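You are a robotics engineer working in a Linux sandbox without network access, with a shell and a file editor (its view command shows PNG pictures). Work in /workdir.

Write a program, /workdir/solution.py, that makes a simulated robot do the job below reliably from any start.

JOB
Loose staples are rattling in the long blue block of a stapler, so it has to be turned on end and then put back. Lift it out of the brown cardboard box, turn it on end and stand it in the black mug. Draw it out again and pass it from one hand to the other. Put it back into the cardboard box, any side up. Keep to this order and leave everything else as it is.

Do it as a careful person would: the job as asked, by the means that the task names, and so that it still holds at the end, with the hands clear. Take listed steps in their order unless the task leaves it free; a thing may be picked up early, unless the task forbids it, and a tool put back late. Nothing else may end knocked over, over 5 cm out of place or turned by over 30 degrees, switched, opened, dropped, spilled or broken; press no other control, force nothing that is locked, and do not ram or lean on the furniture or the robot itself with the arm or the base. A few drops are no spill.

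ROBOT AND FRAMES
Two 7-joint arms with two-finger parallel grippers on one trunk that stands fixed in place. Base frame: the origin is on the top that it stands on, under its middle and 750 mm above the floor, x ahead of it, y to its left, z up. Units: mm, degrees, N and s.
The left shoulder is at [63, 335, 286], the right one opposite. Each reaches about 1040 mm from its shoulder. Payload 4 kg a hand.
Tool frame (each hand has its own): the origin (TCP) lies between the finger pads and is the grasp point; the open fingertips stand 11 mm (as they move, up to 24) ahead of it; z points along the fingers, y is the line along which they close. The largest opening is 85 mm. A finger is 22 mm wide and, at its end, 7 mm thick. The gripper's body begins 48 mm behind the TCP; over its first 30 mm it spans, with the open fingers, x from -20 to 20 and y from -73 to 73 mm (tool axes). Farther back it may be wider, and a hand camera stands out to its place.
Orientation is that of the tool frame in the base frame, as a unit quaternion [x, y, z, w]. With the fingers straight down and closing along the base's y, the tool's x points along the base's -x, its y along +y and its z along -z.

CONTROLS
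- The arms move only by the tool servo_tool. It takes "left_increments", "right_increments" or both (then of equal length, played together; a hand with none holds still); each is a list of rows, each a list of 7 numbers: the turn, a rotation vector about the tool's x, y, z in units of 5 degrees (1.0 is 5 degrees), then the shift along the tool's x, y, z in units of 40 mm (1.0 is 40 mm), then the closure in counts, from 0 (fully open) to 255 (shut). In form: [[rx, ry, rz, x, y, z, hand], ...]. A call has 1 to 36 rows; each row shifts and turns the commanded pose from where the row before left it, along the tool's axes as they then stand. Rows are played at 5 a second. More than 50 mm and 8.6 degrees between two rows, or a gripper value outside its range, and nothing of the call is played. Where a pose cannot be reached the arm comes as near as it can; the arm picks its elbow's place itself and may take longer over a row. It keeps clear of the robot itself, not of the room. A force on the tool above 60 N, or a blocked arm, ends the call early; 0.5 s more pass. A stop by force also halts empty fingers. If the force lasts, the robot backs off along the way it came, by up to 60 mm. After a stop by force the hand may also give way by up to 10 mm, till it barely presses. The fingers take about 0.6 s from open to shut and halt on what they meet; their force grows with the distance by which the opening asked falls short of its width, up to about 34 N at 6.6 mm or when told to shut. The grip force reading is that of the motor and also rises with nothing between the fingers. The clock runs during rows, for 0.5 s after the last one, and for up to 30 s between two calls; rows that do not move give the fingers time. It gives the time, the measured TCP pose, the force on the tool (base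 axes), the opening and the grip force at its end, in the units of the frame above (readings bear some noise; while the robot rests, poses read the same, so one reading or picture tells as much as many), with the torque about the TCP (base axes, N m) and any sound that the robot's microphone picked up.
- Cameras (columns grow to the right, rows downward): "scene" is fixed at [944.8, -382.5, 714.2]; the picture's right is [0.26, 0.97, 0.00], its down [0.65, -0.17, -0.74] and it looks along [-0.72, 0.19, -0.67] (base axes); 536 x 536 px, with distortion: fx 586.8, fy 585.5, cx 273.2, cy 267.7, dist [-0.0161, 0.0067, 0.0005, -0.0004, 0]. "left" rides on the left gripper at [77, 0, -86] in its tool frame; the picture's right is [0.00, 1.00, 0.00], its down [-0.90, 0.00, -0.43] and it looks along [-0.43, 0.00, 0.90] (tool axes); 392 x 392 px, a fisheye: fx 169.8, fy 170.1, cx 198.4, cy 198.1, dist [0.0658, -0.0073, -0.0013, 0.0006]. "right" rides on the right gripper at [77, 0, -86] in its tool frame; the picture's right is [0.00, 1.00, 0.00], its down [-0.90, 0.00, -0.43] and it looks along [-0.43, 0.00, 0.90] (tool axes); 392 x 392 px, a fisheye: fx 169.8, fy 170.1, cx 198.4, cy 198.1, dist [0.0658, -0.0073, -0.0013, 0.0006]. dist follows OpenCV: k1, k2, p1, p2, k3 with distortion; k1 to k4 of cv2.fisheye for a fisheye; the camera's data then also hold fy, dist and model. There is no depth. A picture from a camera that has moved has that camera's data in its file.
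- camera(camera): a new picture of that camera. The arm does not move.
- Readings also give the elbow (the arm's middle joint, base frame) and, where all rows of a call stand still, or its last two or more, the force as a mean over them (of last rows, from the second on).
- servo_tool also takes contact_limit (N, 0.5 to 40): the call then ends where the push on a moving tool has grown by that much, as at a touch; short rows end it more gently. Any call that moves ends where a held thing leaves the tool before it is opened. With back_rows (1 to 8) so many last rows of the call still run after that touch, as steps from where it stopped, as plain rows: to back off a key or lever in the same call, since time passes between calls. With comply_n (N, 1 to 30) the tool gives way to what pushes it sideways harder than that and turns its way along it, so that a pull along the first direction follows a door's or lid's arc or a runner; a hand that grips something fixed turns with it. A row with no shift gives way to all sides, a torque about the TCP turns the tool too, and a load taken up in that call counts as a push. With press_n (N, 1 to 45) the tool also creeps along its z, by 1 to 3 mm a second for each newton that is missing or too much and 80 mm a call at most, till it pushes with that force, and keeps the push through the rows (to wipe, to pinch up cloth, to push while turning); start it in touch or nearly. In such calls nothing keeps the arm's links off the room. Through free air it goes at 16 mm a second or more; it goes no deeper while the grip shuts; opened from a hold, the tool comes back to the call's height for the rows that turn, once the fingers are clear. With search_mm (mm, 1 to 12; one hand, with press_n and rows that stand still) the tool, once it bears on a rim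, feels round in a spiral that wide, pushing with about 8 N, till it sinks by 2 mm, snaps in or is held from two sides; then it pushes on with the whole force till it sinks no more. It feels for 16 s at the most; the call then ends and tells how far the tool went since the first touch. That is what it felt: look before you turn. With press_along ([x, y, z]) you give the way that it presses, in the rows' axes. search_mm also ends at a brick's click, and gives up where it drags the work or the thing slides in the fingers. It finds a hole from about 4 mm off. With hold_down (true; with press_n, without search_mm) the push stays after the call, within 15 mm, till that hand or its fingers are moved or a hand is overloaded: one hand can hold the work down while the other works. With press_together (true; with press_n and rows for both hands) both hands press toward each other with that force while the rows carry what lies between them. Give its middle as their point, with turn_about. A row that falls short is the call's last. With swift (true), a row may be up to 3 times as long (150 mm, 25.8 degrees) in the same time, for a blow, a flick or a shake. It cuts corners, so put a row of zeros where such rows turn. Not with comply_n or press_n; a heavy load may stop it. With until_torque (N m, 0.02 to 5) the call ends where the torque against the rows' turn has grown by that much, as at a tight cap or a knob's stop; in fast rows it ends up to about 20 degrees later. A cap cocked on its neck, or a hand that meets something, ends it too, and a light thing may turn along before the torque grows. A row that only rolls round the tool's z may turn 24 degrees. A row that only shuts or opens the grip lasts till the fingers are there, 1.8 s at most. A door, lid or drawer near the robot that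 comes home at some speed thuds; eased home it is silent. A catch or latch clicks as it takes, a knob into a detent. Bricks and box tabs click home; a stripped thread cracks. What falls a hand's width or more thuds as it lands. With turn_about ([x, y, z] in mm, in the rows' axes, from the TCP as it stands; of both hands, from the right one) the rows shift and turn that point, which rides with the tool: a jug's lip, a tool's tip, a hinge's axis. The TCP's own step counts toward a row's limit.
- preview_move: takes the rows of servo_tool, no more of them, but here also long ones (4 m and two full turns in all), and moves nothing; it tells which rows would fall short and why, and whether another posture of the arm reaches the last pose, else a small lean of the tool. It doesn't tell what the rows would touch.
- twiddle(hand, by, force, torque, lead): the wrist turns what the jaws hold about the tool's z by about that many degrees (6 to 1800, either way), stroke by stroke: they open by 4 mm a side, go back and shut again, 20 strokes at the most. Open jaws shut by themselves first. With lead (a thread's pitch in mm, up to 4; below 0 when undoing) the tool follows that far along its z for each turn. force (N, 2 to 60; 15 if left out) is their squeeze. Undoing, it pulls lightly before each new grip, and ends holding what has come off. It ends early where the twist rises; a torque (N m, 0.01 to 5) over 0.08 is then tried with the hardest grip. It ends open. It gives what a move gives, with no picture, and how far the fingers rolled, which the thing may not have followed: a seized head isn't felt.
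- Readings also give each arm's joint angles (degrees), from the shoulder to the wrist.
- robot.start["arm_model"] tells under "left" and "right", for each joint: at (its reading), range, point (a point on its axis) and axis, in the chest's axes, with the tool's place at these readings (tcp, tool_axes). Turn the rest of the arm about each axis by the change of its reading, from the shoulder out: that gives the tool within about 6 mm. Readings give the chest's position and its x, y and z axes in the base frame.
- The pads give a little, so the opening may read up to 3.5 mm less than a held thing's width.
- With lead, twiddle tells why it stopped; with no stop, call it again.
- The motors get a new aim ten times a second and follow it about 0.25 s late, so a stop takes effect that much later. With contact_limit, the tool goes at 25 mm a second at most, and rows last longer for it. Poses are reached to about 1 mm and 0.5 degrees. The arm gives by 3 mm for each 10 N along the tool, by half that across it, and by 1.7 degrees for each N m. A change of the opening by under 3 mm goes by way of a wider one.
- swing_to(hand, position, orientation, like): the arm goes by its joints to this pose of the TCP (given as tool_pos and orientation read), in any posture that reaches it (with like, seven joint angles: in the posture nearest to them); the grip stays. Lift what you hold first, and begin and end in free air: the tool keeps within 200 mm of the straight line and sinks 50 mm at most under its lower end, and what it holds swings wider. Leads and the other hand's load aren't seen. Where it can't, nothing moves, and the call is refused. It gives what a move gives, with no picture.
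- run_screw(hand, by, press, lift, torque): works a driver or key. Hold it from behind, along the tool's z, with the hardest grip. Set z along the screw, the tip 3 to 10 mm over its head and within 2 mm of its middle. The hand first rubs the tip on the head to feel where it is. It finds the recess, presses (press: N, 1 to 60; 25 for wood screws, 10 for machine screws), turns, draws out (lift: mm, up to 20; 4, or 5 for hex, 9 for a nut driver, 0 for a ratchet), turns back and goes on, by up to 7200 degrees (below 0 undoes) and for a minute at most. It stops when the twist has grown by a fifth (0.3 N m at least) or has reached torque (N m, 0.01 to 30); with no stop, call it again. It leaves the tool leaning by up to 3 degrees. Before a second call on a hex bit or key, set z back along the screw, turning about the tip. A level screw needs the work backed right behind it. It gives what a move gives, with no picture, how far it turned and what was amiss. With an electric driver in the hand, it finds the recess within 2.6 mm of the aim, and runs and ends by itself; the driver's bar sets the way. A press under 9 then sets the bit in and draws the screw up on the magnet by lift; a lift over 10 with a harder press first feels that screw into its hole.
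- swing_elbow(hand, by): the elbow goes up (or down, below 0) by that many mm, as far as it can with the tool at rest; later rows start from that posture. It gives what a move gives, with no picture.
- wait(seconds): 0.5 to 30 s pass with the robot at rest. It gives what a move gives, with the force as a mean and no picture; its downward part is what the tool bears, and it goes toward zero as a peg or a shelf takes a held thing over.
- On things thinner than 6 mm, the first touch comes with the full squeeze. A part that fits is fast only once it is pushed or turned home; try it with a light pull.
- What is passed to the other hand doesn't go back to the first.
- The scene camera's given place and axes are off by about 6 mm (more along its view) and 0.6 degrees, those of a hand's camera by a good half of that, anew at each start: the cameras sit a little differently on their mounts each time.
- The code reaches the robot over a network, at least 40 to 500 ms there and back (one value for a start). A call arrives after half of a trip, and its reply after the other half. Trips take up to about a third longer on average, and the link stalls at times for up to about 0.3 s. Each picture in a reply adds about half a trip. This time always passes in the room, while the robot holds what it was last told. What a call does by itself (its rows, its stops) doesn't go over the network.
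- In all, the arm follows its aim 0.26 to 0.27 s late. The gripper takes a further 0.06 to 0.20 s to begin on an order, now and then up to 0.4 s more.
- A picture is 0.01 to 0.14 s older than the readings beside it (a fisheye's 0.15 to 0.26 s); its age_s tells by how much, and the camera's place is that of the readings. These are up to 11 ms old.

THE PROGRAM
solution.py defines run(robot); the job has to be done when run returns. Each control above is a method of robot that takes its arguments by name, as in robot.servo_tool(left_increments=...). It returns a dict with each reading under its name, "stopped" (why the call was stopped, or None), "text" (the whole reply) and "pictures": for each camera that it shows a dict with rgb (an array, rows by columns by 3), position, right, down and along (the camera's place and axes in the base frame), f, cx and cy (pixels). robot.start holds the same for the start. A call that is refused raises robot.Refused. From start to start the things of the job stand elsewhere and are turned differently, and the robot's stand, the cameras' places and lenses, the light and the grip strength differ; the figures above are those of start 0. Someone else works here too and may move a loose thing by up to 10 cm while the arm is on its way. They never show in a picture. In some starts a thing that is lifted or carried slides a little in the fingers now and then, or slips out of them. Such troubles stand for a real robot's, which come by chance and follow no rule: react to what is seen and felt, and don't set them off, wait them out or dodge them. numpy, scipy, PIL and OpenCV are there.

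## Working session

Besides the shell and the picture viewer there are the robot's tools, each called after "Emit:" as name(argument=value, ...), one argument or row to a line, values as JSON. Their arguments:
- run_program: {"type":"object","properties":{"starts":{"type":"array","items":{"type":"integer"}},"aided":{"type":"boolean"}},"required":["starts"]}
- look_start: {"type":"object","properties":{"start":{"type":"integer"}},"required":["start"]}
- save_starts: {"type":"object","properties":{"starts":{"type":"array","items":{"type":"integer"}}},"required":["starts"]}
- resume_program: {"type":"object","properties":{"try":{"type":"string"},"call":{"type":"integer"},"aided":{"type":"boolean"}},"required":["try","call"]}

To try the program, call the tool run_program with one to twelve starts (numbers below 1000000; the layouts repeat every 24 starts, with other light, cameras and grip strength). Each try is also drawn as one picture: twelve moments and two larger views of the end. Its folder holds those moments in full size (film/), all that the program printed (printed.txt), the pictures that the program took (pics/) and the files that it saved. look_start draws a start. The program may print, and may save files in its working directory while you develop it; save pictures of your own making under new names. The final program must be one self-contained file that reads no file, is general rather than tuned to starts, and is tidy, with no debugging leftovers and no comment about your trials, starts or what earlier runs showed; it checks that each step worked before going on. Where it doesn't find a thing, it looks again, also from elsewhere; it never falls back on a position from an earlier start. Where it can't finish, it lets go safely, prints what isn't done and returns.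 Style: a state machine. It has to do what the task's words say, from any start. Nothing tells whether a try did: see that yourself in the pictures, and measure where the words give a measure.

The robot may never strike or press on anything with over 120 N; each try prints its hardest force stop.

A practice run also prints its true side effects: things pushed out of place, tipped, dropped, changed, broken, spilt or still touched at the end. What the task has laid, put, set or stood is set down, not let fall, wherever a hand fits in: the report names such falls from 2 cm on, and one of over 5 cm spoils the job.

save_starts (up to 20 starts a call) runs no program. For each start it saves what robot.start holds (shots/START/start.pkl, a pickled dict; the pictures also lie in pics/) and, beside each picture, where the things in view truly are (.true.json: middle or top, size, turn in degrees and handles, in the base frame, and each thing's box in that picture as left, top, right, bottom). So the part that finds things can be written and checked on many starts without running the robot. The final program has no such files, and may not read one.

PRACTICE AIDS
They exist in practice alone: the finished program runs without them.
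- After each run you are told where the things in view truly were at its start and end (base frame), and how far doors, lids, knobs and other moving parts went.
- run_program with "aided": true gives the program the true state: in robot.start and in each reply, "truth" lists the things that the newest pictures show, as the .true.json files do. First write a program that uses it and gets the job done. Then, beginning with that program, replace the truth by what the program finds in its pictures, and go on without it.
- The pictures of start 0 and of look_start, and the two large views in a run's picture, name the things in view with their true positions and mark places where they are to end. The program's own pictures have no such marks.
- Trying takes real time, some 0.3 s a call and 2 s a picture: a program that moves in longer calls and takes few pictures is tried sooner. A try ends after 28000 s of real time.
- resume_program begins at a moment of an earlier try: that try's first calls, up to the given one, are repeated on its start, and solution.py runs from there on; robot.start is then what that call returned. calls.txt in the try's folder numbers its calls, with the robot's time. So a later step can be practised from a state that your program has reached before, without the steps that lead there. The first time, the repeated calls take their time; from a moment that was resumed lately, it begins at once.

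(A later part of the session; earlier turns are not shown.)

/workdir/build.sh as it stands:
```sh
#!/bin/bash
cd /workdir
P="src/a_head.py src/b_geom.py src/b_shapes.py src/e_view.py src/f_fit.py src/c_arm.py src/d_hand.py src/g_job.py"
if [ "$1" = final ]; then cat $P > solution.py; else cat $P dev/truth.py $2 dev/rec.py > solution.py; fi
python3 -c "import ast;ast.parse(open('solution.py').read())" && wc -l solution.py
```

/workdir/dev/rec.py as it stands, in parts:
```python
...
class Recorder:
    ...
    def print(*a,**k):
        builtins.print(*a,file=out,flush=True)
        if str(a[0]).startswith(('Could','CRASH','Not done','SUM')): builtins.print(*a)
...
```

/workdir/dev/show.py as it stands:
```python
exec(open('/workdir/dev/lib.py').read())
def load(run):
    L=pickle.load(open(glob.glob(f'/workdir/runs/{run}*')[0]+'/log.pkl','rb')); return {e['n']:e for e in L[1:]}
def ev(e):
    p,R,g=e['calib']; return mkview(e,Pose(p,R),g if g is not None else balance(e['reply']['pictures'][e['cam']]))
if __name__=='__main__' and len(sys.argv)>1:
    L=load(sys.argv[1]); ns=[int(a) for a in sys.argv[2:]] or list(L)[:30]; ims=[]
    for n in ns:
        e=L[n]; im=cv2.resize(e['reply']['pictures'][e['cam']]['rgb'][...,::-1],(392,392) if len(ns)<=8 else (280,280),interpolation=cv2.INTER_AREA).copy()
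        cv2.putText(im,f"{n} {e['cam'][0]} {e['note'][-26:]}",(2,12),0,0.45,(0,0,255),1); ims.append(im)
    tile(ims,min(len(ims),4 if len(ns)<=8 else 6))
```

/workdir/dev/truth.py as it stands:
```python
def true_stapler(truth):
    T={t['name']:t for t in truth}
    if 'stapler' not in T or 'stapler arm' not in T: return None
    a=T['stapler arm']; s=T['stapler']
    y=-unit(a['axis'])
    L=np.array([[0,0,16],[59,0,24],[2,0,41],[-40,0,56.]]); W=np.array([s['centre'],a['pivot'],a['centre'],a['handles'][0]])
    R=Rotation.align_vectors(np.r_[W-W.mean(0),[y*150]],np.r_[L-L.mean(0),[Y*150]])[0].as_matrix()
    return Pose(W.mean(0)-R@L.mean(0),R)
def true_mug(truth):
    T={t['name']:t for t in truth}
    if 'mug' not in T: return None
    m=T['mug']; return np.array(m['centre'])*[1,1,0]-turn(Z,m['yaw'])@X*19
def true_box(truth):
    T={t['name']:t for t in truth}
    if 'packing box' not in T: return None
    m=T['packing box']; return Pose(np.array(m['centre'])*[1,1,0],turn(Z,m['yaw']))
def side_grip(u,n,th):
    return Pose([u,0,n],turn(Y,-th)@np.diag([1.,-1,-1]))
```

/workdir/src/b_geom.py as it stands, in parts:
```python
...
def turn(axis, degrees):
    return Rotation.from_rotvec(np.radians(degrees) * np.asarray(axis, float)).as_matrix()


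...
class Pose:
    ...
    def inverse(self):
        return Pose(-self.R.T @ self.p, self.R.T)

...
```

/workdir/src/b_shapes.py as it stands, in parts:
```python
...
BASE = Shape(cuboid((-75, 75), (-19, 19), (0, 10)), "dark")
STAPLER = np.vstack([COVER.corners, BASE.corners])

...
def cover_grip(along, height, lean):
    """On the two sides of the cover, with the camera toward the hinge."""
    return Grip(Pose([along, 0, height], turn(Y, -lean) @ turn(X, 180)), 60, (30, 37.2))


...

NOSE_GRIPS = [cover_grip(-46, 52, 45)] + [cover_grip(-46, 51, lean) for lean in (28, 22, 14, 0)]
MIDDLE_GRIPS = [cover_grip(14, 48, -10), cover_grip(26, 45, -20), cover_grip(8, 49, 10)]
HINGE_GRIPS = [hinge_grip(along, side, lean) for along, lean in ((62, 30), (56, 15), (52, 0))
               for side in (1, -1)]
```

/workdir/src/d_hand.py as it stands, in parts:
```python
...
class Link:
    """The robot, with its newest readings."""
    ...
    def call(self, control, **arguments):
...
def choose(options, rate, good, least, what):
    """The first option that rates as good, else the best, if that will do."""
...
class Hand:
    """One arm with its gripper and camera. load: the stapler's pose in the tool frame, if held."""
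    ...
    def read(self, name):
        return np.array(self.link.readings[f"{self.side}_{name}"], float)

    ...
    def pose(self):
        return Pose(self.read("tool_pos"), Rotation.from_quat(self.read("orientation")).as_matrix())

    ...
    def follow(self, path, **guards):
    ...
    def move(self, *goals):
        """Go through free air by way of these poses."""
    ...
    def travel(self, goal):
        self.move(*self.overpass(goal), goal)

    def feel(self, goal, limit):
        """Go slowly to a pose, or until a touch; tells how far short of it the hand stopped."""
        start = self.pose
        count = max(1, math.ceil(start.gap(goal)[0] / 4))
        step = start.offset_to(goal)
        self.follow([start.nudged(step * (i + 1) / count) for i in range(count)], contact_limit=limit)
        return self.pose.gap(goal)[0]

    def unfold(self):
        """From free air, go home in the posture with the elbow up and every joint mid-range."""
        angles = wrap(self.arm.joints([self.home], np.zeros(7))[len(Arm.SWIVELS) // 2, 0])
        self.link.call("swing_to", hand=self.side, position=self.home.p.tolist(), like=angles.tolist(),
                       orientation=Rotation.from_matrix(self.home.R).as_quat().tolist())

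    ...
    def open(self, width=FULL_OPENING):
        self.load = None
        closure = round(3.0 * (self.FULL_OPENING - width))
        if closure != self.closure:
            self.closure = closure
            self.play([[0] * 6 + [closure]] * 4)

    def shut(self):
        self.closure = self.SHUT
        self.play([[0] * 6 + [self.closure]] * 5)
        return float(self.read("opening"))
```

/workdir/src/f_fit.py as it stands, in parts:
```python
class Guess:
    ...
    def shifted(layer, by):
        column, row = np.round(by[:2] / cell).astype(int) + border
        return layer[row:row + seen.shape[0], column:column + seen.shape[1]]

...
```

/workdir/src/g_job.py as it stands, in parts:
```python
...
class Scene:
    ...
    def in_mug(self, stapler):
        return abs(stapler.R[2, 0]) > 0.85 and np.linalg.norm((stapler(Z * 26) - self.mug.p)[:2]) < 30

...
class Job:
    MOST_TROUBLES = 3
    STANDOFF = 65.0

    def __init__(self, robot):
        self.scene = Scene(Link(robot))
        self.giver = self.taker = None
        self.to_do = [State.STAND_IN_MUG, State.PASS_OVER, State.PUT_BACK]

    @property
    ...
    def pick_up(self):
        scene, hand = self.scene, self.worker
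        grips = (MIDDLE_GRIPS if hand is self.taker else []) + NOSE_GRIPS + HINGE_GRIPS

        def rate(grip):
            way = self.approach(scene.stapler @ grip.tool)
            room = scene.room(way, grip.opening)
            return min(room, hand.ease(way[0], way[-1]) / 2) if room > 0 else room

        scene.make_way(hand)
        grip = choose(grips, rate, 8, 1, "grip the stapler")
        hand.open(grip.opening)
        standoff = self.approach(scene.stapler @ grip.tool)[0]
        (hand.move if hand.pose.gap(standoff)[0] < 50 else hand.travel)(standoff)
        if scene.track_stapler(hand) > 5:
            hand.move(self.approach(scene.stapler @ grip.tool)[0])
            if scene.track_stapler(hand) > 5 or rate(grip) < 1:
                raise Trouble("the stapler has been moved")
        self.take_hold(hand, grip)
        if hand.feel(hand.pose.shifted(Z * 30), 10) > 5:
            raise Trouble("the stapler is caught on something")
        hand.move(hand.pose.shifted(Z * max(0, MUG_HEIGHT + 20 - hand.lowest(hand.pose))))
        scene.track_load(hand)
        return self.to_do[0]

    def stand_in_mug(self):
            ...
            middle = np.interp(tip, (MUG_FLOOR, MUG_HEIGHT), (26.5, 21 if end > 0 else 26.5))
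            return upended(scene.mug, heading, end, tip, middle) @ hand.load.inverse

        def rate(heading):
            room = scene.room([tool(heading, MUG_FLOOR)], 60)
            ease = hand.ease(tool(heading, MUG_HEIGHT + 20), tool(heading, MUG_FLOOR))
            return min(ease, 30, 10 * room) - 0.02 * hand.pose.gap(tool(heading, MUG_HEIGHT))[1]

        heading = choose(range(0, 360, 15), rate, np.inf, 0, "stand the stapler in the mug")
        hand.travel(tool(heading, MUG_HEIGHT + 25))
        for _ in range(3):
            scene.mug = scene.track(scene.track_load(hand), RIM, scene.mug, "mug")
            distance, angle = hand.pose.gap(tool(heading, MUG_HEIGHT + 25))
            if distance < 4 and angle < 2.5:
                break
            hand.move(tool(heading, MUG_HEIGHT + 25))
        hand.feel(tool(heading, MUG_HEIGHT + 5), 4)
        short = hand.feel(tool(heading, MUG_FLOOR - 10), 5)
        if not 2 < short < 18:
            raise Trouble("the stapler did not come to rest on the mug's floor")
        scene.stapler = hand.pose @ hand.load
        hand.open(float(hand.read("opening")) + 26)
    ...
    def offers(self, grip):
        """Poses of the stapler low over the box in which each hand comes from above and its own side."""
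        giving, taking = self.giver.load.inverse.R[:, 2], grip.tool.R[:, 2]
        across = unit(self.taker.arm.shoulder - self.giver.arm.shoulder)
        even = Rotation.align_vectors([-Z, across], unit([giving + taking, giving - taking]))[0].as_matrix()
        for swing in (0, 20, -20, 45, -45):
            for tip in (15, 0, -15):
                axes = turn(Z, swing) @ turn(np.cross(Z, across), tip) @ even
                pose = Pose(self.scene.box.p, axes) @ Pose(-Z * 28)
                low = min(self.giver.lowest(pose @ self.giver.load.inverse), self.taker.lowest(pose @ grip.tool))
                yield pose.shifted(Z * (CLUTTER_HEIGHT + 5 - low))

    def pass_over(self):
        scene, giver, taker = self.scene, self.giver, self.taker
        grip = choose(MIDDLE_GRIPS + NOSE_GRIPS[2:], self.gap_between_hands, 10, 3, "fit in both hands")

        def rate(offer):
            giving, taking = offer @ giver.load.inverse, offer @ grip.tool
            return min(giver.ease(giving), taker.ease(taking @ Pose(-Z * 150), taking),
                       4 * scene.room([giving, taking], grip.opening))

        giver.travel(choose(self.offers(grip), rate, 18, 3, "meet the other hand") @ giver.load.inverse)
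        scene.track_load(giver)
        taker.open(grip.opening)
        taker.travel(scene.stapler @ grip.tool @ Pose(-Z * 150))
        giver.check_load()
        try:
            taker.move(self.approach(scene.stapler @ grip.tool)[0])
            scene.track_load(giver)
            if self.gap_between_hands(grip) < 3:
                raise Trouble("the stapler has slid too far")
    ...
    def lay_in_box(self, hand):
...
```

```bash
cd /workdir && for s in 1 2 3 4 5 6 7 8 9 10 11 12; do echo -n "$s: "; grep 'grip right' runs/009_start$s/log.txt | awk '{printf "%s ",$NF}'; echo; done; grep -m1 -A0 'grip right' runs/009_start3/log.txt; python3 - <<'EOF'
exec(open('/workdir/dev/show.py').read().split("if __name__")[0])
L=load('011_start3')
for n in (29,34,51): print(L[n]['state']['right_grip_force'],L[n]['state']['right_opening'],L[n]['state']['right_torque'])
for s in (1,2,3,4,7,9,10,12):
    L=load(f'009_start{s}/'); print(s,[e['state']['right_grip_force'] for e in L.values() if e['note']=='lift'],end=' ')
EOF
```

```text
1: 22.0 21.8 22.3 22.1 22.0 22.2 44.7 39.7 40.1 40.1 40.1 40.1 40.0 
2: 22.0 22.1 22.1 22.1 22.3 22.2 44.3 44.6 44.5 44.5 44.5 44.4 44.5 
3: 31.2 
4: 27.1 31.3 31.3 31.1 30.6 31.0 45.1 45.3 45.4 45.4 45.4 45.7 45.7 
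5: 
6: 
7: 22.4 22.6 23.1 23.2 22.8 22.5 45.0 39.9 40.4 40.4 40.5 40.5 40.5 
8: 
9: 21.6 21.8 21.8 21.5 22.0 22.0 45.1 45.2 45.3 45.2 45.5 45.5 45.6 
10: 22.3 22.2 22.0 22.1 22.4 21.8 44.8 45.0 47.9 48.2 47.9 48.3 48.8 
11: 
12: 22.3 20.3 20.3 20.1 20.1 19.8 45.5 45.6 45.2 44.8 45.3 45.3 45.6 
   grip right [-43.5   0.1  48.6] th 31.2
0.2 60.0 [0.0, 0.03, -0.01]
21.9 34.8 [-0.06, -0.02, -0.02]
21.2 35.0 [0.08, -0.03, -0.03]Traceback (most recent call last):
  File "<stdin>", line 5, in <module>
  File "<string>", line 3, in load
NotADirectoryError: [Errno 20] Not a directory: '/workdir/runs/009_start1/log.txt/log.pkl'
```

```bash
cd /workdir && cat > dev/exp_grip.py <<'EOF'

def run(robot):
    link=Link(robot); L,R=Hand(link,'left'),Hand(link,'right')
    R.unfold(); L.unfold()
    def S(): return true_stapler(link.call('camera',camera='right')['truth'])
    B=true_box(robot.start['truth']); home=B.shifted(Z*4); s=home
    R.open(60); R.travel((s@cover_grip(-44,50,22).tool).shifted(Z*70))
    for u in (-36,-41,-46):
      for th in (0,14,22,30):
        line=f'SUM u{u} th{th}:'
        for n in (45,49,53,57):
            g=cover_grip(u,n,th).tool
            R.move((s@g).shifted(Z*30),s@g); R.move(s@g); w=R.shut()
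            R.move(R.pose.shifted(Z*25)); R.move(R.pose.shifted(Z*35)); link.call('wait',seconds=2)
            q=S().inverse@R.pose; line+=f'  n{n} w{w:.0f} {math.degrees(math.atan2(q.R[0,2],-q.R[2,2]))-th:5.1f}'
            R.move((home@g).shifted(Z*1)); R.open(60); s=S()
        print(line)
EOF
./build.sh dev dev/exp_grip.py
```

```text
1207 solution.py
```

Emit:
run_program(
  starts=[3],
  aided=true,
)

```text
start 3: the program ran to its end; ended at 295 s after 216 calls; force stops 1, the hardest at 65 N; side effects: stapler is still touched; stapler arm is still touched; picture: runs/012_start3/film.png
truly, at the start (base frame, mm): stapler middle [510.0, -30.0, 20.0], turned 90.0 degrees; mug middle [553.0, -291.0, 48.0], turned -22.0 degrees; packing box middle [510.0, -30.0, 25.0], turned 90.0 degrees; wooden stick middle [438.0, 221.0, 70.0], turned 158.0 degrees; stapler arm middle [510.0, -28.0, 45.0], turned to -0.0 degrees (shut 0.0, open 9.0); fruit bread pack middle [419.0, 227.0, 30.0], turned -135.0 degrees; rubber stamp middle [320.0, 70.0, 39.0], turned 100.0 degrees; index card middle [360.0, -180.0, 1.0], turned 178.0 degrees; wafer pack middle [498.0, 280.0, 20.0], turned 155.0 degrees; wooden bowl middle [490.0, 298.0, 31.0], turned 90.0 degrees; ink pad middle [300.0, -40.0, 8.0], turned 90.0 degrees; cracker pack middle [572.0, 295.0, 27.0], turned 165.0 degrees; cake pack middle [411.0, 347.0, 31.0], turned 150.0 degrees; plain sheet middle [587.0, 367.0, 58.0]; drink sachet middle [509.0, 386.0, 48.0], turned 89.0 degrees; drink sachet middle [511.0, 386.0, 31.0], turned 92.0 degrees
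truly, at the end (base frame, mm): stapler middle [512.0, -35.0, 42.0], turned 91.0 degrees; mug middle [553.0, -291.0, 48.0], turned -22.0 degrees; packing box middle [508.0, -14.0, 25.0], turned 89.0 degrees; stapler arm middle [513.0, -25.0, 66.0], turned to -0.0 degrees (shut 0.0, open 9.0); index card middle [360.0, -180.0, 1.0], turned 178.0 degrees; ink pad middle [300.0, -40.0, 8.0], turned 90.0 degrees; rubber stamp middle [320.0, 70.0, 39.0], turned 100.0 degrees; drink sachet middle [509.0, 386.0, 48.0], turned 89.0 degrees; plain sheet middle [587.0, 367.0, 58.0]; wooden stick middle [438.0, 221.0, 70.0], turned 158.0 degrees; cake pack middle [411.0, 347.0, 31.0], turned 150.0 degrees; wooden bowl middle [490.0, 298.0, 31.0], turned 90.0 degrees; cracker pack middle [572.0, 295.0, 27.0], turned 165.0 degrees; wafer pack middle [498.0, 280.0, 20.0], turned 155.0 degrees; fruit bread pack middle [419.0, 227.0, 30.0], turned -135.0 degrees; tub lid middle [270.0, 418.0, 74.0], turned 83.0 degrees
truly, parts that move: stapler arm turns from 0 (shut) to 9 (open) degrees: -0 at the start, -0 to 5.5 on the way, -0 at the end
SUM u-36 th0:  n45 w35  -0.8  n49 w35   0.2  n53 w35  -0.2  n57 w35   0.4
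SUM u-36 th14:  n45 w35  -0.5  n49 w35  10.5  n53 w35  -0.3  n57 w36   0.3
SUM u-36 th22:  n45 w35   0.4  n49 w35  -0.0  n53 w35  -0.3  n57 w36  -0.6
SUM u-36 th30:  n45 w35  -0.1  n49 w35  -0.4  n53 w35   0.4  n57 w36  -0.1
SUM u-41 th0:  n45 w35   3.8  n49 w35   4.7  n53 w35   4.3  n57 w35   3.5
CRASH Traceback (most recent call last):
  File "solution.py", line 1203, in run
    try: _run(rec)
         ~~~~^^^^^
  File "solution.py", line 1149, in run
    R.move((home@g).shifted(Z*1)); R.open(60); s=S()
    ~~~~~~^^^^^^^^^^^^^^^^^^^^^^^
  File "solution.py", line 601, in move
    raise Trouble(stopped)
<run_path>.Trouble: stopped in row 2 (right hand): the force on the tool passed its limit at 65 N (the readings are from after the stop); the commanded pose is now the measured one

SUM 216 calls 295 s {'ez': 548}
```

```bash
cd /workdir && cat > dev/exp_grip.py <<'EOF'

def run(robot):
    link=Link(robot); L,R=Hand(link,'left'),Hand(link,'right')
    R.unfold(); L.unfold()
    def S(): return true_stapler(link.call('camera',camera='right')['truth'])
    B=true_box(robot.start['truth']); home=B.shifted(Z*4); s=home
    R.open(60); R.travel((s@cover_grip(-44,50,22).tool).shifted(Z*70))
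    for u in (-28,-33,-36,-39,-43,-47):
      line=f'SUM u{u}:'
      for th in (0,14,22,30,42):
        line+=f' | th{th}'
        for n in (49,54):
            g=cover_grip(u,n,th).tool
            R.move(s@g); R.move(s@g); w=R.shut()
            R.move(R.pose.shifted(Z*3))
            P=R.pose; ax=s.R[:,1]
            R.follow([Pose(P.p,turn(ax,a)@P.R) for a in (1,2,3,4,5,6,7,7)]); t=R.read('torque')@ax
            link.call('wait',seconds=0.5); t=(t+2*R.read('torque')@ax)/3
            line+=f' {-t:.2f}'
            R.open(60); s=S()
      print(line)
EOF
./build.sh dev dev/exp_grip.py
```

```text
1211 solution.py
```

Emit:
run_program(
  starts=[3],
  aided=true,
)

```text
start 3: the program ran to its end; ended at 684 s after 486 calls; force stops 0; side effects: packing box was pushed out of place; picture: runs/013_start3/film.png
truly, at the start (base frame, mm): stapler middle [510.0, -30.0, 20.0], turned 90.0 degrees; mug middle [553.0, -291.0, 48.0], turned -22.0 degrees; packing box middle [510.0, -30.0, 25.0], turned 90.0 degrees; wooden stick middle [438.0, 221.0, 70.0], turned 158.0 degrees; stapler arm middle [510.0, -28.0, 45.0], turned to -0.0 degrees (shut 0.0, open 9.0); fruit bread pack middle [419.0, 227.0, 30.0], turned -135.0 degrees; rubber stamp middle [320.0, 70.0, 39.0], turned 100.0 degrees; index card middle [360.0, -180.0, 1.0], turned 178.0 degrees; wafer pack middle [498.0, 280.0, 20.0], turned 155.0 degrees; wooden bowl middle [490.0, 298.0, 31.0], turned 90.0 degrees; ink pad middle [300.0, -40.0, 8.0], turned 90.0 degrees; cracker pack middle [572.0, 295.0, 27.0], turned 165.0 degrees; cake pack middle [411.0, 347.0, 31.0], turned 150.0 degrees; plain sheet middle [587.0, 367.0, 58.0]; drink sachet middle [509.0, 386.0, 48.0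], turned 89.0 degrees; drink sachet middle [511.0, 386.0, 31.0], turned 92.0 degrees
truly, at the end (base frame, mm): stapler middle [513.0, -115.0, 20.0], turned 88.0 degrees; mug middle [563.0, -310.0, 48.0], turned -20.0 degrees; packing box middle [507.0, -98.0, 25.0], turned 86.0 degrees; stapler arm middle [513.0, -113.0, 45.0], turned to -0.0 degrees (shut 0.0, open 9.0); index card middle [360.0, -180.0, 1.0], turned 178.0 degrees; ink pad middle [300.0, -40.0, 8.0], turned 90.0 degrees; drink sachet middle [509.0, 386.0, 48.0], turned 89.0 degrees; plain sheet middle [587.0, 367.0, 58.0]; wooden stick middle [438.0, 221.0, 70.0], turned 158.0 degrees; rubber stamp middle [320.0, 70.0, 39.0], turned 100.0 degrees; cake pack middle [411.0, 347.0, 31.0], turned 150.0 degrees; wooden bowl middle [490.0, 298.0, 31.0], turned 90.0 degrees; cracker pack middle [572.0, 295.0, 27.0], turned 165.0 degrees; wafer pack middle [498.0, 280.0, 20.0], turned 155.0 degrees; fruit bread pack middle [419.0, 227.0, 30.0], turned -135.0 degrees; tub lid middle [270.0, 418.0, 74.0], turned 83.0 degrees
truly, parts that move: stapler arm turns from 0 (shut) to 9 (open) degrees: -0 at the start, -0 to 4.6 on the way, -0 at the end
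SUM u-28: | th0 0.08 0.11 | th14 0.13 0.08 | th22 0.16 0.17 | th30 0.10 0.07 | th42 0.09 0.08
SUM u-33: | th0 0.11 0.08 | th14 0.08 0.08 | th22 0.09 0.09 | th30 0.14 0.12 | th42 0.14 0.09
SUM u-36: | th0 0.09 0.08 | th14 0.05 0.06 | th22 0.09 0.12 | th30 0.08 0.10 | th42 0.13 0.05
SUM u-39: | th0 0.10 0.08 | th14 -0.02 0.07 | th22 0.09 0.09 | th30 0.03 0.03 | th42 0.03 0.08
SUM u-43: | th0 0.07 0.09 | th14 0.08 0.06 | th22 0.02 0.07 | th30 0.03 0.04 | th42 0.01 0.04
SUM u-47: | th0 0.05 0.08 | th14 0.08 0.06 | th22 0.06 0.06 | th30 0.06 0.02 | th42 0.11 0.02
SUM 486 calls 684 s {'ez': 494}
```

```bash
cd /workdir && python3 - <<'EOF'
s=open('/workdir/src/b_shapes.py').read()
a=s.index('NOSE_GRIPS ='); b=s.index('MIDDLE_GRIPS')
s=s[:a]+'''LIFTING_GRIPS = [cover_grip(-36, 51, lean) for lean in (22, 12, 0)]
DRAWING_GRIPS = [cover_grip(-47, 51, lean) for lean in (40, 25, 55)]
'''+s[b:]
s=s.replace("STAPLER = np.vstack","STAPLER_MIDDLE = np.array([4.0, 0.0, 26.0])\nSTAPLER = np.vstack")
open('/workdir/src/b_shapes.py','w').write(s)
s=open('/workdir/src/g_job.py').read()
s=s.replace('''        grips = (MIDDLE_GRIPS if hand is self.taker else []) + NOSE_GRIPS + HINGE_GRIPS
''','''        upright = scene.in_mug(scene.stapler)
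        grips = DRAWING_GRIPS if upright else MIDDLE_GRIPS + LIFTING_GRIPS if hand is self.taker else LIFTING_GRIPS
''').replace('''choose(grips, rate, 8, 1, "grip''','''choose(grips + HINGE_GRIPS, rate, 8, 1, "grip''')
s=s.replace('''        if hand.feel(hand.pose.shifted(Z * 30), 10) > 5:
''','''        # Tipping the free end down as it lifts eases the twist on the pads.
        middle = scene.stapler(STAPLER_MIDDLE)
        tip = np.eye(3) if upright else turn(np.cross(Z, middle - hand.pose.p), 0.45)
        if hand.feel(Pose(middle + Z * 38, tip) @ hand.pose.shifted(-middle), 10) > 5:
''')
s=s.replace("MIDDLE_GRIPS + NOSE_GRIPS[2:]","MIDDLE_GRIPS + LIFTING_GRIPS")
s=s.replace("for tip in (15, 0, -15):","for tip in (28, 15, 0, -15):")
s=s.replace('''        heading = choose(range(0, 360, 15), rate, np.inf, 0, "stand the stapler in the mug")
''','''        try:
            heading = choose(range(0, 360, 15), rate, np.inf, 0, "stand the stapler in the mug")
        except OutOfReach:
            self.lay_in_box(hand)
            raise
''')
s=s.replace('''        grip = choose(MIDDLE_GRIPS + LIFTING_GRIPS, self.gap_between_hands, 10, 3, "fit in both hands")

''','''
''')
s=s.replace('''        giver.travel(choose(self.offers(grip), rate, 18, 3, "meet the other hand") @ giver.load.inverse)
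''','''        try:
            grip = choose(MIDDLE_GRIPS + LIFTING_GRIPS, self.gap_between_hands, 10, 3, "fit in both hands")
            offer = choose(self.offers(grip), rate, 18, 3, "meet the other hand")
        except OutOfReach:
            self.lay_in_box(giver)
            raise
        giver.travel(offer @ giver.load.inverse)
''')
s=s.replace('MOST_TROUBLES = 3','MOST_TROUBLES = 4')
open('/workdir/src/g_job.py','w').write(s)
EOF
./build.sh
cat > dev/brief.sh <<'EOF'
#!/bin/bash
# per run: grip angles over time and worst errors
for d in /workdir/runs/$1_start*; do echo -n "$(basename $d) "; python3 - "$d" <<'PY'
import sys,re
t=open(sys.argv[1]+'/log.txt').read()
g=re.findall(r'grip \[ *(\S+) +\S+ +(\S+?)\] (\S+)',t)
out=[];last=None
for u,n,th in g:
    c=(round(float(u)),round(float(n)),int(th))
    if last is None or max(abs(a-b) for a,b in zip(c,last))>2: out.append('%d/%d/%d'%c); last=c
print(' '.join(out))
PY
done
EOF
chmod +x dev/brief.sh
```

```text
1205 solution.py
```

Emit:
run_program(
  starts=[3,5,6,8,11,12,13,14,15,16],
  aided=true,
)

```text
start 3: the program ran to its end; ended at 292 s after 142 calls; force stops 0; side effects: none; picture: runs/014_start3/film.png
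truly, at the start (base frame, mm): stapler middle [510.0, -30.0, 20.0], turned 90.0 degrees; mug middle [553.0, -291.0, 48.0], turned -22.0 degrees; packing box middle [510.0, -30.0, 25.0], turned 90.0 degrees; wooden stick middle [438.0, 221.0, 70.0], turned 158.0 degrees; stapler arm middle [510.0, -28.0, 45.0], turned to -0.0 degrees (shut 0.0, open 9.0); fruit bread pack middle [419.0, 227.0, 30.0], turned -135.0 degrees; rubber stamp middle [320.0, 70.0, 39.0], turned 100.0 degrees; index card middle [360.0, -180.0, 1.0], turned 178.0 degrees; wafer pack middle [498.0, 280.0, 20.0], turned 155.0 degrees; wooden bowl middle [490.0, 298.0, 31.0], turned 90.0 degrees; ink pad middle [300.0, -40.0, 8.0], turned 90.0 degrees; cracker pack middle [572.0, 295.0, 27.0], turned 165.0 degrees; cake pack middle [411.0, 347.0, 31.0], turned 150.0 degrees; plain sheet middle [587.0, 367.0, 58.0]; drink sachet middle [509.0, 386.0, 48.0], turned 89.0 degrees; drink sachet middle [511.0, 386.0, 31.0], turned 92.0 degrees
truly, at the end (base frame, mm): stapler middle [510.0, -34.0, 20.0], turned 88.0 degrees; mug middle [553.0, -291.0, 48.0], turned -22.0 degrees; packing box middle [510.0, -38.0, 25.0], turned 89.0 degrees; stapler arm middle [510.0, -33.0, 45.0], turned to -0.0 degrees (shut 0.0, open 9.0); wooden stick middle [438.0, 221.0, 70.0], turned 158.0 degrees; rubber stamp middle [320.0, 70.0, 39.0], turned 100.0 degrees; ink pad middle [300.0, -40.0, 8.0], turned 90.0 degrees; fruit bread pack middle [419.0, 227.0, 30.0], turned -135.0 degrees; plain sheet middle [587.0, 367.0, 58.0]; index card middle [360.0, -180.0, 1.0], turned 178.0 degrees; wafer pack middle [498.0, 280.0, 20.0], turned 155.0 degrees; cake pack middle [411.0, 347.0, 31.0], turned 150.0 degrees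; wooden bowl middle [490.0, 298.0, 31.0], turned 90.0 degrees; cracker pack middle [572.0, 295.0, 27.0], turned 165.0 degrees; tub lid middle [270.0, 418.0, 74.0], turned 83.0 degrees; ice cream tub middle [270.0, 418.0, 38.0], turned 83.0 degrees
truly, parts that move: stapler arm turns from 0 (shut) to 9 (open) degrees: -0 at the start, -0 to 0.5 on the way, -0 at the end
Could not stand the stapler on end in the mug: the mug is not where it was.
Could not stand the stapler on end in the mug: the mug is not where it was.
Could not get clear and look again: the mug is not to be seen.
Could not get clear and look again: the mug is not to be seen.
Could not get clear and look again: the mug is not to be seen.
Not done: stand the stapler on end in the mug; draw it out and pass it to the other hand; put it back into the box.
SUM 142 calls 292 s {'ez': 486, 'S': np.float64(6.9)}

start 5: the program ran to its end; ended at 159 s after 72 calls; force stops 0; side effects: none; picture: runs/014_start5/film.png
truly, at the start (base frame, mm): stapler middle [460.0, -30.0, 20.0], turned 90.0 degrees; mug middle [599.0, -239.0, 48.0], turned -180.0 degrees; packing box middle [460.0, -30.0, 25.0], turned 90.0 degrees; wooden stick middle [388.0, 221.0, 70.0], turned 158.0 degrees; index card middle [310.0, -180.0, 1.0], turned 178.0 degrees; stapler arm middle [460.0, -28.0, 45.0], turned to -0.0 degrees (shut 0.0, open 9.0); rubber stamp middle [270.0, 70.0, 39.0], turned 100.0 degrees; fruit bread pack middle [369.0, 227.0, 30.0], turned -135.0 degrees; ink pad middle [250.0, -40.0, 8.0], turned 90.0 degrees; wafer pack middle [448.0, 280.0, 20.0], turned 155.0 degrees; wooden bowl middle [440.0, 298.0, 31.0], turned 90.0 degrees
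truly, at the end (base frame, mm): stapler middle [461.0, -30.0, 20.0], turned 90.0 degrees; mug middle [599.0, -239.0, 48.0], turned -180.0 degrees; packing box middle [460.0, -29.0, 25.0], turned 90.0 degrees; plain sheet middle [537.0, 367.0, 58.0]; drink sachet middle [459.0, 386.0, 48.0], turned 89.0 degrees; drink sachet middle [461.0, 386.0, 31.0], turned 92.0 degrees; drink sachet middle [462.0, 388.0, 23.0], turned 89.0 degrees; cracker pack middle [522.0, 295.0, 27.0], turned 165.0 degrees; drink sachet middle [463.0, 386.0, 14.0], turned 86.0 degrees; wooden stick middle [388.0, 221.0, 70.0], turned 158.0 degrees; wooden bowl middle [440.0, 298.0, 31.0], turned 90.0 degrees; wafer pack middle [448.0, 280.0, 20.0], turned 155.0 degrees; cake pack middle [361.0, 347.0, 31.0], turned 150.0 degrees; fruit bread pack middle [369.0, 227.0, 30.0], turned -135.0 degrees; tub lid middle [220.0, 418.0, 74.0], turned 83.0 degrees; pressed-flat bag blank middle [426.0, 608.0, 15.0]
truly, parts that move: stapler arm turns from 0 (shut) to 9 (open) degrees: -0 at the start, -0 to 1.3 on the way, -0 at the end
SUM 72 calls 159 s {'ez': 501, 'S': np.float64(3.5)}

start 6: the program ran to its end; ended at 164 s after 74 calls; force stops 0; side effects: none; picture: runs/014_start6/film.png
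truly, at the start (base frame, mm): stapler middle [460.0, -30.0, 20.0], turned 90.0 degrees; mug middle [581.0, -281.0, 48.0], turned -4.0 degrees; packing box middle [460.0, -30.0, 25.0], turned 90.0 degrees; stapler arm middle [460.0, -28.0, 45.0], turned to -0.0 degrees (shut 0.0, open 9.0); wooden stick middle [388.0, 221.0, 70.0], turned 158.0 degrees; cracker pack middle [522.0, 295.0, 27.0], turned 165.0 degrees; fruit bread pack middle [369.0, 227.0, 30.0], turned -135.0 degrees; wafer pack middle [448.0, 280.0, 20.0], turned 155.0 degrees; wooden bowl middle [440.0, 298.0, 31.0], turned 90.0 degrees; plain sheet middle [537.0, 367.0, 58.0]; index card middle [310.0, -180.0, 1.0], turned 178.0 degrees; rubber stamp middle [270.0, 70.0, 39.0], turned 100.0 degrees; drink sachet middle [459.0, 386.0, 48.0], turned 89.0 degrees; ink pad middle [250.0, -40.0, 8.0], turned 90.0 degrees
truly, at the end (base frame, mm): stapler middle [462.0, -30.0, 20.0], turned 90.0 degrees; mug middle [581.0, -281.0, 48.0], turned -4.0 degrees; packing box middle [459.0, -29.0, 25.0], turned 90.0 degrees; plain sheet middle [537.0, 367.0, 58.0]; drink sachet middle [459.0, 386.0, 48.0], turned 89.0 degrees; drink sachet middle [461.0, 386.0, 31.0], turned 92.0 degrees; drink sachet middle [462.0, 388.0, 23.0], turned 89.0 degrees; cracker pack middle [522.0, 295.0, 27.0], turned 165.0 degrees; wooden stick middle [388.0, 221.0, 70.0], turned 158.0 degrees; drink sachet middle [463.0, 386.0, 14.0], turned 86.0 degrees; wooden bowl middle [440.0, 298.0, 31.0], turned 90.0 degrees; wafer pack middle [448.0, 280.0, 20.0], turned 155.0 degrees; cake pack middle [361.0, 347.0, 31.0], turned 150.0 degrees; fruit bread pack middle [369.0, 227.0, 30.0], turned -135.0 degrees; tub lid middle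 [220.0, 418.0, 74.0], turned 83.0 degrees; pressed-flat bag blank middle [426.0, 608.0, 15.0]
truly, parts that move: stapler arm turns from 0 (shut) to 9 (open) degrees: -0 at the start, -0 to 0.2 on the way, -0 at the end
SUM 74 calls 164 s {'ez': 527, 'S': np.float64(6.4)}

start 8: the program ran to its end; ended at 328 s after 178 calls; force stops 0; side effects: none; picture: runs/014_start8/film.png
truly, at the start (base frame, mm): stapler middle [460.0, -30.0, 20.0], turned 90.0 degrees; mug middle [473.0, -204.0, 48.0], turned 100.0 degrees; packing box middle [460.0, -30.0, 25.0], turned 90.0 degrees; wooden stick middle [388.0, 221.0, 70.0], turned 158.0 degrees; stapler arm middle [460.0, -28.0, 45.0], turned to -0.0 degrees (shut 0.0, open 9.0); rubber stamp middle [270.0, 70.0, 39.0], turned 100.0 degrees; fruit bread pack middle [369.0, 227.0, 30.0], turned -135.0 degrees; ink pad middle [250.0, -40.0, 8.0], turned 90.0 degrees; index card middle [310.0, -180.0, 1.0], turned 178.0 degrees; wafer pack middle [448.0, 280.0, 20.0], turned 155.0 degrees; wooden bowl middle [440.0, 298.0, 31.0], turned 90.0 degrees; cake pack middle [361.0, 347.0, 31.0], turned 150.0 degrees; cracker pack middle [522.0, 295.0, 27.0], turned 165.0 degrees; drink sachet middle [459.0, 386.0, 48.0], turned 89.0 degrees; plain sheet middle [537.0, 367.0, 58.0]; drink sachet middle [461.0, 386.0, 31.0], turned 92.0 degrees
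truly, at the end (base frame, mm): stapler middle [487.0, -11.0, 20.0], turned 89.0 degrees; mug middle [473.0, -204.0, 48.0], turned 99.0 degrees; packing box middle [485.0, -10.0, 25.0], turned 89.0 degrees; stapler arm middle [487.0, -9.0, 45.0], turned to -0.0 degrees (shut 0.0, open 9.0); plain sheet middle [537.0, 367.0, 58.0]; drink sachet middle [459.0, 386.0, 48.0], turned 89.0 degrees; ink pad middle [250.0, -40.0, 8.0], turned 90.0 degrees; index card middle [310.0, -180.0, 1.0], turned 178.0 degrees; rubber stamp middle [270.0, 70.0, 39.0], turned 100.0 degrees; drink sachet middle [461.0, 386.0, 31.0], turned 92.0 degrees; cracker pack middle [522.0, 295.0, 27.0], turned 165.0 degrees; drink sachet middle [462.0, 388.0, 23.0], turned 89.0 degrees; wooden stick middle [388.0, 221.0, 70.0], turned 158.0 degrees; drink sachet middle [463.0, 386.0, 14.0], turned 86.0 degrees; wooden bowl middle [440.0, 298.0, 31.0], turned 90.0 degrees; wafer pack middle [448.0, 280.0, 20.0], turned 155.0 degrees
truly, parts that move: stapler arm turns from 0 (shut) to 9 (open) degrees: -0 at the start, -0 to 1.6 on the way, -0 at the end
Could not draw it out and pass it to the other hand: the stapler slipped out of the right hand.
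Could not draw it out and pass it to the other hand: there is no way to fit in both hands.
Could not draw it out and pass it to the other hand: there is no way to fit in both hands.
Could not draw it out and pass it to the other hand: there is no way to fit in both hands.
Could not draw it out and pass it to the other hand: there is no way to fit in both hands.
Not done: draw it out and pass it to the other hand; put it back into the box.
SUM 178 calls 328 s {'ez': 514, 'S': np.float64(23.9)}

start 11: the program ran to its end; ended at 206 s after 95 calls; force stops 0; side effects: none; picture: runs/014_start11/film.png
truly, at the start (base frame, mm): stapler middle [510.0, -30.0, 20.0], turned 90.0 degrees; mug middle [320.0, -303.0, 48.0], turned 91.0 degrees; packing box middle [510.0, -30.0, 25.0], turned 90.0 degrees; wooden stick middle [438.0, 221.0, 70.0], turned 158.0 degrees; stapler arm middle [510.0, -29.0, 45.0], turned to -0.0 degrees (shut 0.0, open 9.0); fruit bread pack middle [419.0, 227.0, 30.0], turned -135.0 degrees; rubber stamp middle [320.0, 70.0, 39.0], turned 100.0 degrees; wafer pack middle [498.0, 280.0, 20.0], turned 155.0 degrees; wooden bowl middle [490.0, 298.0, 31.0], turned 90.0 degrees; ink pad middle [300.0, -40.0, 8.0], turned 90.0 degrees; cracker pack middle [572.0, 295.0, 27.0], turned 165.0 degrees; cake pack middle [411.0, 347.0, 31.0], turned 150.0 degrees; drink sachet middle [509.0, 386.0, 48.0], turned 89.0 degrees; plain sheet middle [587.0, 367.0, 58.0]; drink sachet middle [510.0, 388.0, 39.0], turned 86.0 degrees; index card middle [360.0, -180.0, 1.0], turned 178.0 degrees
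truly, at the end (base frame, mm): stapler middle [508.0, -30.0, 20.0], turned 90.0 degrees; mug middle [320.0, -303.0, 48.0], turned 91.0 degrees; packing box middle [510.0, -28.0, 25.0], turned 90.0 degrees; drink sachet middle [509.0, 386.0, 48.0], turned 89.0 degrees; plain sheet middle [587.0, 367.0, 58.0]; drink sachet middle [510.0, 388.0, 39.0], turned 86.0 degrees; drink sachet middle [511.0, 386.0, 31.0], turned 92.0 degrees; wooden stick middle [438.0, 221.0, 70.0], turned 158.0 degrees; drink sachet middle [512.0, 388.0, 23.0], turned 89.0 degrees; cake pack middle [411.0, 347.0, 31.0], turned 150.0 degrees; drink sachet middle [513.0, 386.0, 14.0], turned 86.0 degrees; wooden bowl middle [490.0, 298.0, 31.0], turned 90.0 degrees; cracker pack middle [572.0, 295.0, 27.0], turned 165.0 degrees; wafer pack middle [498.0, 280.0, 20.0], turned 155.0 degrees; fruit bread pack middle [419.0, 227.0, 30.0], turned -135.0 degrees; tub lid middle [270.0, 418.0, 74.0], turned 83.0 degrees
truly, parts that move: stapler arm turns from 0 (shut) to 9 (open) degrees: -0 at the start, -0 to 0.1 on the way, -0 at the end
Could not take up the stapler: the stapler slipped out of the right hand.
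SUM 95 calls 206 s {'ez': 509, 'S': np.float64(4.4)}

start 12: the program ran to its end; ended at 369 s after 179 calls; force stops 0; side effects: none; picture: runs/014_start12/film.png
truly, at the start (base frame, mm): stapler middle [460.0, -30.0, 20.0], turned 90.0 degrees; mug middle [458.0, -187.0, 48.0], turned -176.0 degrees; packing box middle [460.0, -30.0, 25.0], turned 90.0 degrees; wooden stick middle [388.0, 221.0, 70.0], turned 158.0 degrees; stapler arm middle [460.0, -28.0, 45.0], turned to -0.0 degrees (shut 0.0, open 9.0); index card middle [310.0, -180.0, 1.0], turned 178.0 degrees; rubber stamp middle [270.0, 70.0, 39.0], turned 100.0 degrees; fruit bread pack middle [369.0, 227.0, 30.0], turned -135.0 degrees; wafer pack middle [448.0, 280.0, 20.0], turned 155.0 degrees; ink pad middle [250.0, -40.0, 8.0], turned 90.0 degrees; wooden bowl middle [440.0, 298.0, 31.0], turned 90.0 degrees; cake pack middle [361.0, 347.0, 31.0], turned 150.0 degrees; cracker pack middle [522.0, 295.0, 27.0], turned 165.0 degrees
truly, at the end (base frame, mm): stapler middle [457.0, -104.0, 78.0], turned -59.0 degrees; mug middle [458.0, -187.0, 48.0], turned -176.0 degrees; packing box middle [460.0, -34.0, 25.0], turned 90.0 degrees; tub lid middle [220.0, 418.0, 74.0], turned 83.0 degrees; ice cream tub middle [220.0, 418.0, 38.0], turned 83.0 degrees; wooden stick middle [388.0, 221.0, 70.0], turned 158.0 degrees; cake pack middle [361.0, 347.0, 31.0], turned 150.0 degrees; plain sheet middle [537.0, 367.0, 58.0]; fruit bread pack middle [369.0, 227.0, 30.0], turned -135.0 degrees; drink sachet middle [459.0, 386.0, 48.0], turned 89.0 degrees; drink sachet middle [460.0, 388.0, 39.0], turned 86.0 degrees; drink sachet middle [461.0, 386.0, 31.0], turned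 92.0 degrees; drink sachet middle [462.0, 388.0, 23.0], turned 89.0 degrees; cracker pack middle [522.0, 295.0, 27.0], turned 165.0 degrees; drink sachet middle [463.0, 386.0, 14.0], turned 86.0 degrees; wooden bowl middle [440.0, 298.0, 31.0], turned 90.0 degrees
truly, parts that move: stapler arm turns from 0 (shut) to 9 (open) degrees: -0 at the start, -0 to 0.1 on the way, -0 at the end
Could not take up the stapler: the stapler slipped out of the right hand.
Could not get clear and look again: the stapler is not to be seen.
Could not get clear and look again: the right hand does not reach [217. 326. 250.].
Could not get clear and look again: the right hand does not reach [217. 329. 250.].
Could not get clear and look again: the right hand does not reach [217. 329. 250.].
Not done: stand the stapler on end in the mug; draw it out and pass it to the other hand; put it back into the box.
SUM 179 calls 369 s {'ez': 507, 'S': np.float64(1.5)}

start 13: the program ran to its end; ended at 186 s after 72 calls; force stops 0; side effects: none; picture: runs/014_start13/film.png
truly, at the start (base frame, mm): stapler middle [460.0, -30.0, 20.0], turned 90.0 degrees; mug middle [602.0, -247.0, 48.0], turned -178.0 degrees; packing box middle [460.0, -30.0, 25.0], turned 90.0 degrees; wooden stick middle [388.0, 221.0, 70.0], turned 158.0 degrees; stapler arm middle [460.0, -29.0, 45.0], turned to -0.0 degrees (shut 0.0, open 9.0); fruit bread pack middle [369.0, 227.0, 30.0], turned -135.0 degrees; rubber stamp middle [270.0, 70.0, 39.0], turned 100.0 degrees; wafer pack middle [448.0, 280.0, 20.0], turned 155.0 degrees; cracker pack middle [522.0, 295.0, 27.0], turned 165.0 degrees; wooden bowl middle [440.0, 298.0, 31.0], turned 90.0 degrees; ink pad middle [250.0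, -40.0, 8.0], turned 90.0 degrees; plain sheet middle [537.0, 367.0, 58.0]; cake pack middle [361.0, 347.0, 31.0], turned 150.0 degrees; drink sachet middle [459.0, 386.0, 48.0], turned 89.0 degrees; index card middle [310.0, -180.0, 1.0], turned 178.0 degrees; drink sachet middle [461.0, 386.0, 31.0], turned 92.0 degrees
truly, at the end (base frame, mm): stapler middle [460.0, -29.0, 20.0], turned 90.0 degrees; mug middle [602.0, -247.0, 48.0], turned -178.0 degrees; packing box middle [460.0, -29.0, 25.0], turned 90.0 degrees; plain sheet middle [537.0, 367.0, 58.0]; drink sachet middle [459.0, 386.0, 48.0], turned 89.0 degrees; drink sachet middle [461.0, 386.0, 31.0], turned 92.0 degrees; cracker pack middle [522.0, 295.0, 27.0], turned 165.0 degrees; drink sachet middle [462.0, 388.0, 23.0], turned 89.0 degrees; drink sachet middle [463.0, 386.0, 14.0], turned 86.0 degrees; wooden stick middle [388.0, 221.0, 70.0], turned 158.0 degrees; wooden bowl middle [440.0, 298.0, 31.0], turned 90.0 degrees; wafer pack middle [448.0, 280.0, 20.0], turned 155.0 degrees; cake pack middle [361.0, 347.0, 31.0], turned 150.0 degrees; pressed-flat bag blank middle [528.0, 501.0, 4.0]; fruit bread pack middle [369.0, 227.0, 30.0], turned -135.0 degrees; printed sheet middle [524.0, 548.0, 3.0]
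truly, parts that move: stapler arm turns from 0 (shut) to 9 (open) degrees: -0 at the start, -0 to 0.5 on the way, -0 at the end
SUM 72 calls 186 s {'ez': 504, 'S': np.float64(5.4)}

start 14: the program ran to its end; ended at 196 s after 79 calls; force stops 0; side effects: none; picture: runs/014_start14/film.png
truly, at the start (base frame, mm): stapler middle [510.0, -30.0, 20.0], turned 90.0 degrees; mug middle [518.0, -382.0, 48.0], turned -10.0 degrees; packing box middle [510.0, -30.0, 25.0], turned 90.0 degrees; stapler arm middle [510.0, -28.0, 45.0], turned to -0.0 degrees (shut 0.0, open 9.0); index card middle [360.0, -180.0, 1.0], turned 178.0 degrees; wooden stick middle [438.0, 221.0, 70.0], turned 158.0 degrees; rubber stamp middle [320.0, 70.0, 39.0], turned 100.0 degrees; ink pad middle [300.0, -40.0, 8.0], turned 90.0 degrees; fruit bread pack middle [419.0, 227.0, 30.0], turned -135.0 degrees; wafer pack middle [498.0, 280.0, 20.0], turned 155.0 degrees
truly, at the end (base frame, mm): stapler middle [509.0, -28.0, 20.0], turned 90.0 degrees; mug middle [518.0, -382.0, 48.0], turned -10.0 degrees; packing box middle [511.0, -30.0, 25.0], turned 90.0 degrees; drink sachet middle [509.0, 386.0, 48.0], turned 89.0 degrees; plain sheet middle [587.0, 367.0, 58.0]; drink sachet middle [511.0, 386.0, 31.0], turned 92.0 degrees; wooden stick middle [438.0, 221.0, 70.0], turned 158.0 degrees; drink sachet middle [512.0, 388.0, 23.0], turned 89.0 degrees; cake pack middle [411.0, 347.0, 31.0], turned 150.0 degrees; drink sachet middle [513.0, 386.0, 14.0], turned 86.0 degrees; wooden bowl middle [490.0, 298.0, 31.0], turned 90.0 degrees; cracker pack middle [572.0, 295.0, 27.0], turned 165.0 degrees; wafer pack middle [498.0, 280.0, 20.0], turned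 155.0 degrees; fruit bread pack middle [419.0, 227.0, 30.0], turned -135.0 degrees; tub lid middle [270.0, 418.0, 74.0], turned 83.0 degrees; ice cream tub middle [270.0, 418.0, 38.0], turned 83.0 degrees
truly, parts that move: stapler arm turns from 0 (shut) to 9 (open) degrees: -0 at the start, -0 to 0.5 on the way, -0 at the end
SUM 79 calls 196 s {'ez': 545, 'S': np.float64(5.3)}

start 15: the program ran to its end; ended at 132 s after 62 calls; force stops 0; side effects: stapler was let fall 2 cm into its place; picture: runs/014_start15/film.png
truly, at the start (base frame, mm): stapler middle [460.0, -30.0, 20.0], turned 90.0 degrees; mug middle [505.0, -356.0, 48.0], turned 12.0 degrees; packing box middle [460.0, -30.0, 25.0], turned 90.0 degrees; index card middle [310.0, -180.0, 1.0], turned 178.0 degrees; stapler arm middle [460.0, -28.0, 45.0], turned to -0.0 degrees (shut 0.0, open 9.0); wooden stick middle [388.0, 221.0, 70.0], turned 158.0 degrees; rubber stamp middle [270.0, 70.0, 39.0], turned 100.0 degrees; ink pad middle [250.0, -40.0, 8.0], turned 90.0 degrees; fruit bread pack middle [369.0, 227.0, 30.0], turned -135.0 degrees; wafer pack middle [448.0, 280.0, 20.0], turned 155.0 degrees; cracker pack middle [522.0, 295.0, 27.0], turned 165.0 degrees; wooden bowl middle [440.0, 298.0, 31.0], turned 90.0 degrees
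truly, at the end (base frame, mm): stapler middle [463.0, -22.0, 20.0], turned 93.0 degrees; mug middle [506.0, -356.0, 48.0], turned 13.0 degrees; packing box middle [461.0, -25.0, 25.0], turned 90.0 degrees; stapler arm middle [463.0, -20.0, 45.0], turned to -0.0 degrees (shut 0.0, open 9.0); index card middle [310.0, -180.0, 1.0], turned 178.0 degrees; ink pad middle [250.0, -40.0, 8.0], turned 90.0 degrees; plain sheet middle [537.0, 367.0, 58.0]; drink sachet middle [459.0, 386.0, 48.0], turned 89.0 degrees; rubber stamp middle [270.0, 70.0, 39.0], turned 100.0 degrees; cracker pack middle [522.0, 295.0, 27.0], turned 165.0 degrees; drink sachet middle [462.0, 388.0, 23.0], turned 89.0 degrees; wooden stick middle [388.0, 221.0, 70.0], turned 158.0 degrees; drink sachet middle [463.0, 386.0, 14.0], turned 86.0 degrees; wooden bowl middle [440.0, 298.0, 31.0], turned 90.0 degrees; wafer pack middle [448.0, 280.0, 20.0], turned 155.0 degrees; cake pack middle [361.0, 347.0, 31.0], turned 150.0 degrees
truly, parts that move: stapler arm turns from 0 (shut) to 9 (open) degrees: -0 at the start, -0 to 0.1 on the way, -0 at the end
Could not take up the stapler: the stapler is not to be seen in the right hand.
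Could not get clear and look again: the stapler is not to be seen in the right hand.
Could not get clear and look again: the stapler is not to be seen in the right hand.
Could not get clear and look again: the stapler is not to be seen in the right hand.
Could not get clear and look again: the stapler is not to be seen in the right hand.
Not done: draw it out and pass it to the other hand; put it back into the box.
SUM 62 calls 132 s {'ez': 316, 'S': np.float64(79.2)}

start 16: the program ran to its end; ended at 182 s after 81 calls; force stops 0; side effects: none; picture: runs/014_start16/film.png
truly, at the start (base frame, mm): stapler middle [460.0, -30.0, 20.0], turned 90.0 degrees; mug middle [357.0, -360.0, 48.0], turned 93.0 degrees; packing box middle [460.0, -30.0, 25.0], turned 90.0 degrees; stapler arm middle [460.0, -28.0, 45.0], turned to -0.0 degrees (shut 0.0, open 9.0); wooden stick middle [388.0, 221.0, 70.0], turned 158.0 degrees; rubber stamp middle [270.0, 70.0, 39.0], turned 100.0 degrees; index card middle [310.0, -180.0, 1.0], turned 178.0 degrees; ink pad middle [250.0, -40.0, 8.0], turned 90.0 degrees; fruit bread pack middle [369.0, 227.0, 30.0], turned -135.0 degrees
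truly, at the end (base frame, mm): stapler middle [461.0, -32.0, 20.0], turned 90.0 degrees; mug middle [357.0, -360.0, 48.0], turned 93.0 degrees; packing box middle [460.0, -30.0, 25.0], turned 90.0 degrees; plain sheet middle [537.0, 367.0, 58.0]; drink sachet middle [459.0, 386.0, 48.0], turned 89.0 degrees; drink sachet middle [461.0, 386.0, 31.0], turned 92.0 degrees; drink sachet middle [462.0, 388.0, 23.0], turned 89.0 degrees; cracker pack middle [522.0, 295.0, 27.0], turned 165.0 degrees; drink sachet middle [463.0, 386.0, 14.0], turned 86.0 degrees; wooden stick middle [388.0, 221.0, 70.0], turned 158.0 degrees; wooden bowl middle [440.0, 298.0, 31.0], turned 90.0 degrees; wafer pack middle [448.0, 280.0, 20.0], turned 155.0 degrees; cake pack middle [361.0, 347.0, 31.0], turned 150.0 degrees; fruit bread pack middle [369.0, 227.0, 30.0], turned -135.0 degrees; tub lid middle [220.0, 418.0, 74.0], turned 83.0 degrees; pressed-flat bag blank middle [426.0, 608.0, 15.0]
truly, parts that move: stapler arm turns from 0 (shut) to 9 (open) degrees: -0 at the start, -0 to 0.6 on the way, -0 at the end
SUM 81 calls 181 s {'ez': 541, 'S': np.float64(4.6)}
```

```bash
cd /workdir && dev/brief.sh 014
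```

```text
014_start11 -31/63/18 -56/57/29 -59/56/34 25/45/-20
014_start12 
014_start13 -35/49/22 -48/48/41 27/44/-20
014_start14 -38/49/25 -42/52/24 -44/48/39 25/43/-21
014_start15 -39/51/22 -72/58/31 -78/33/89
014_start16 -37/50/22 -41/53/20 -48/47/40 -51/47/43 26/41/-20 26/41/-23
014_start3 43/38/-14 46/38/-15 48/35/-16
014_start5 -37/50/22 -49/49/41 26/45/-19
014_start6 -35/50/22 -48/46/41 27/43/-21
014_start8 -37/51/22 -78/63/29 -83/47/71 -36/52/22 -32/64/17 -35/52/22
```

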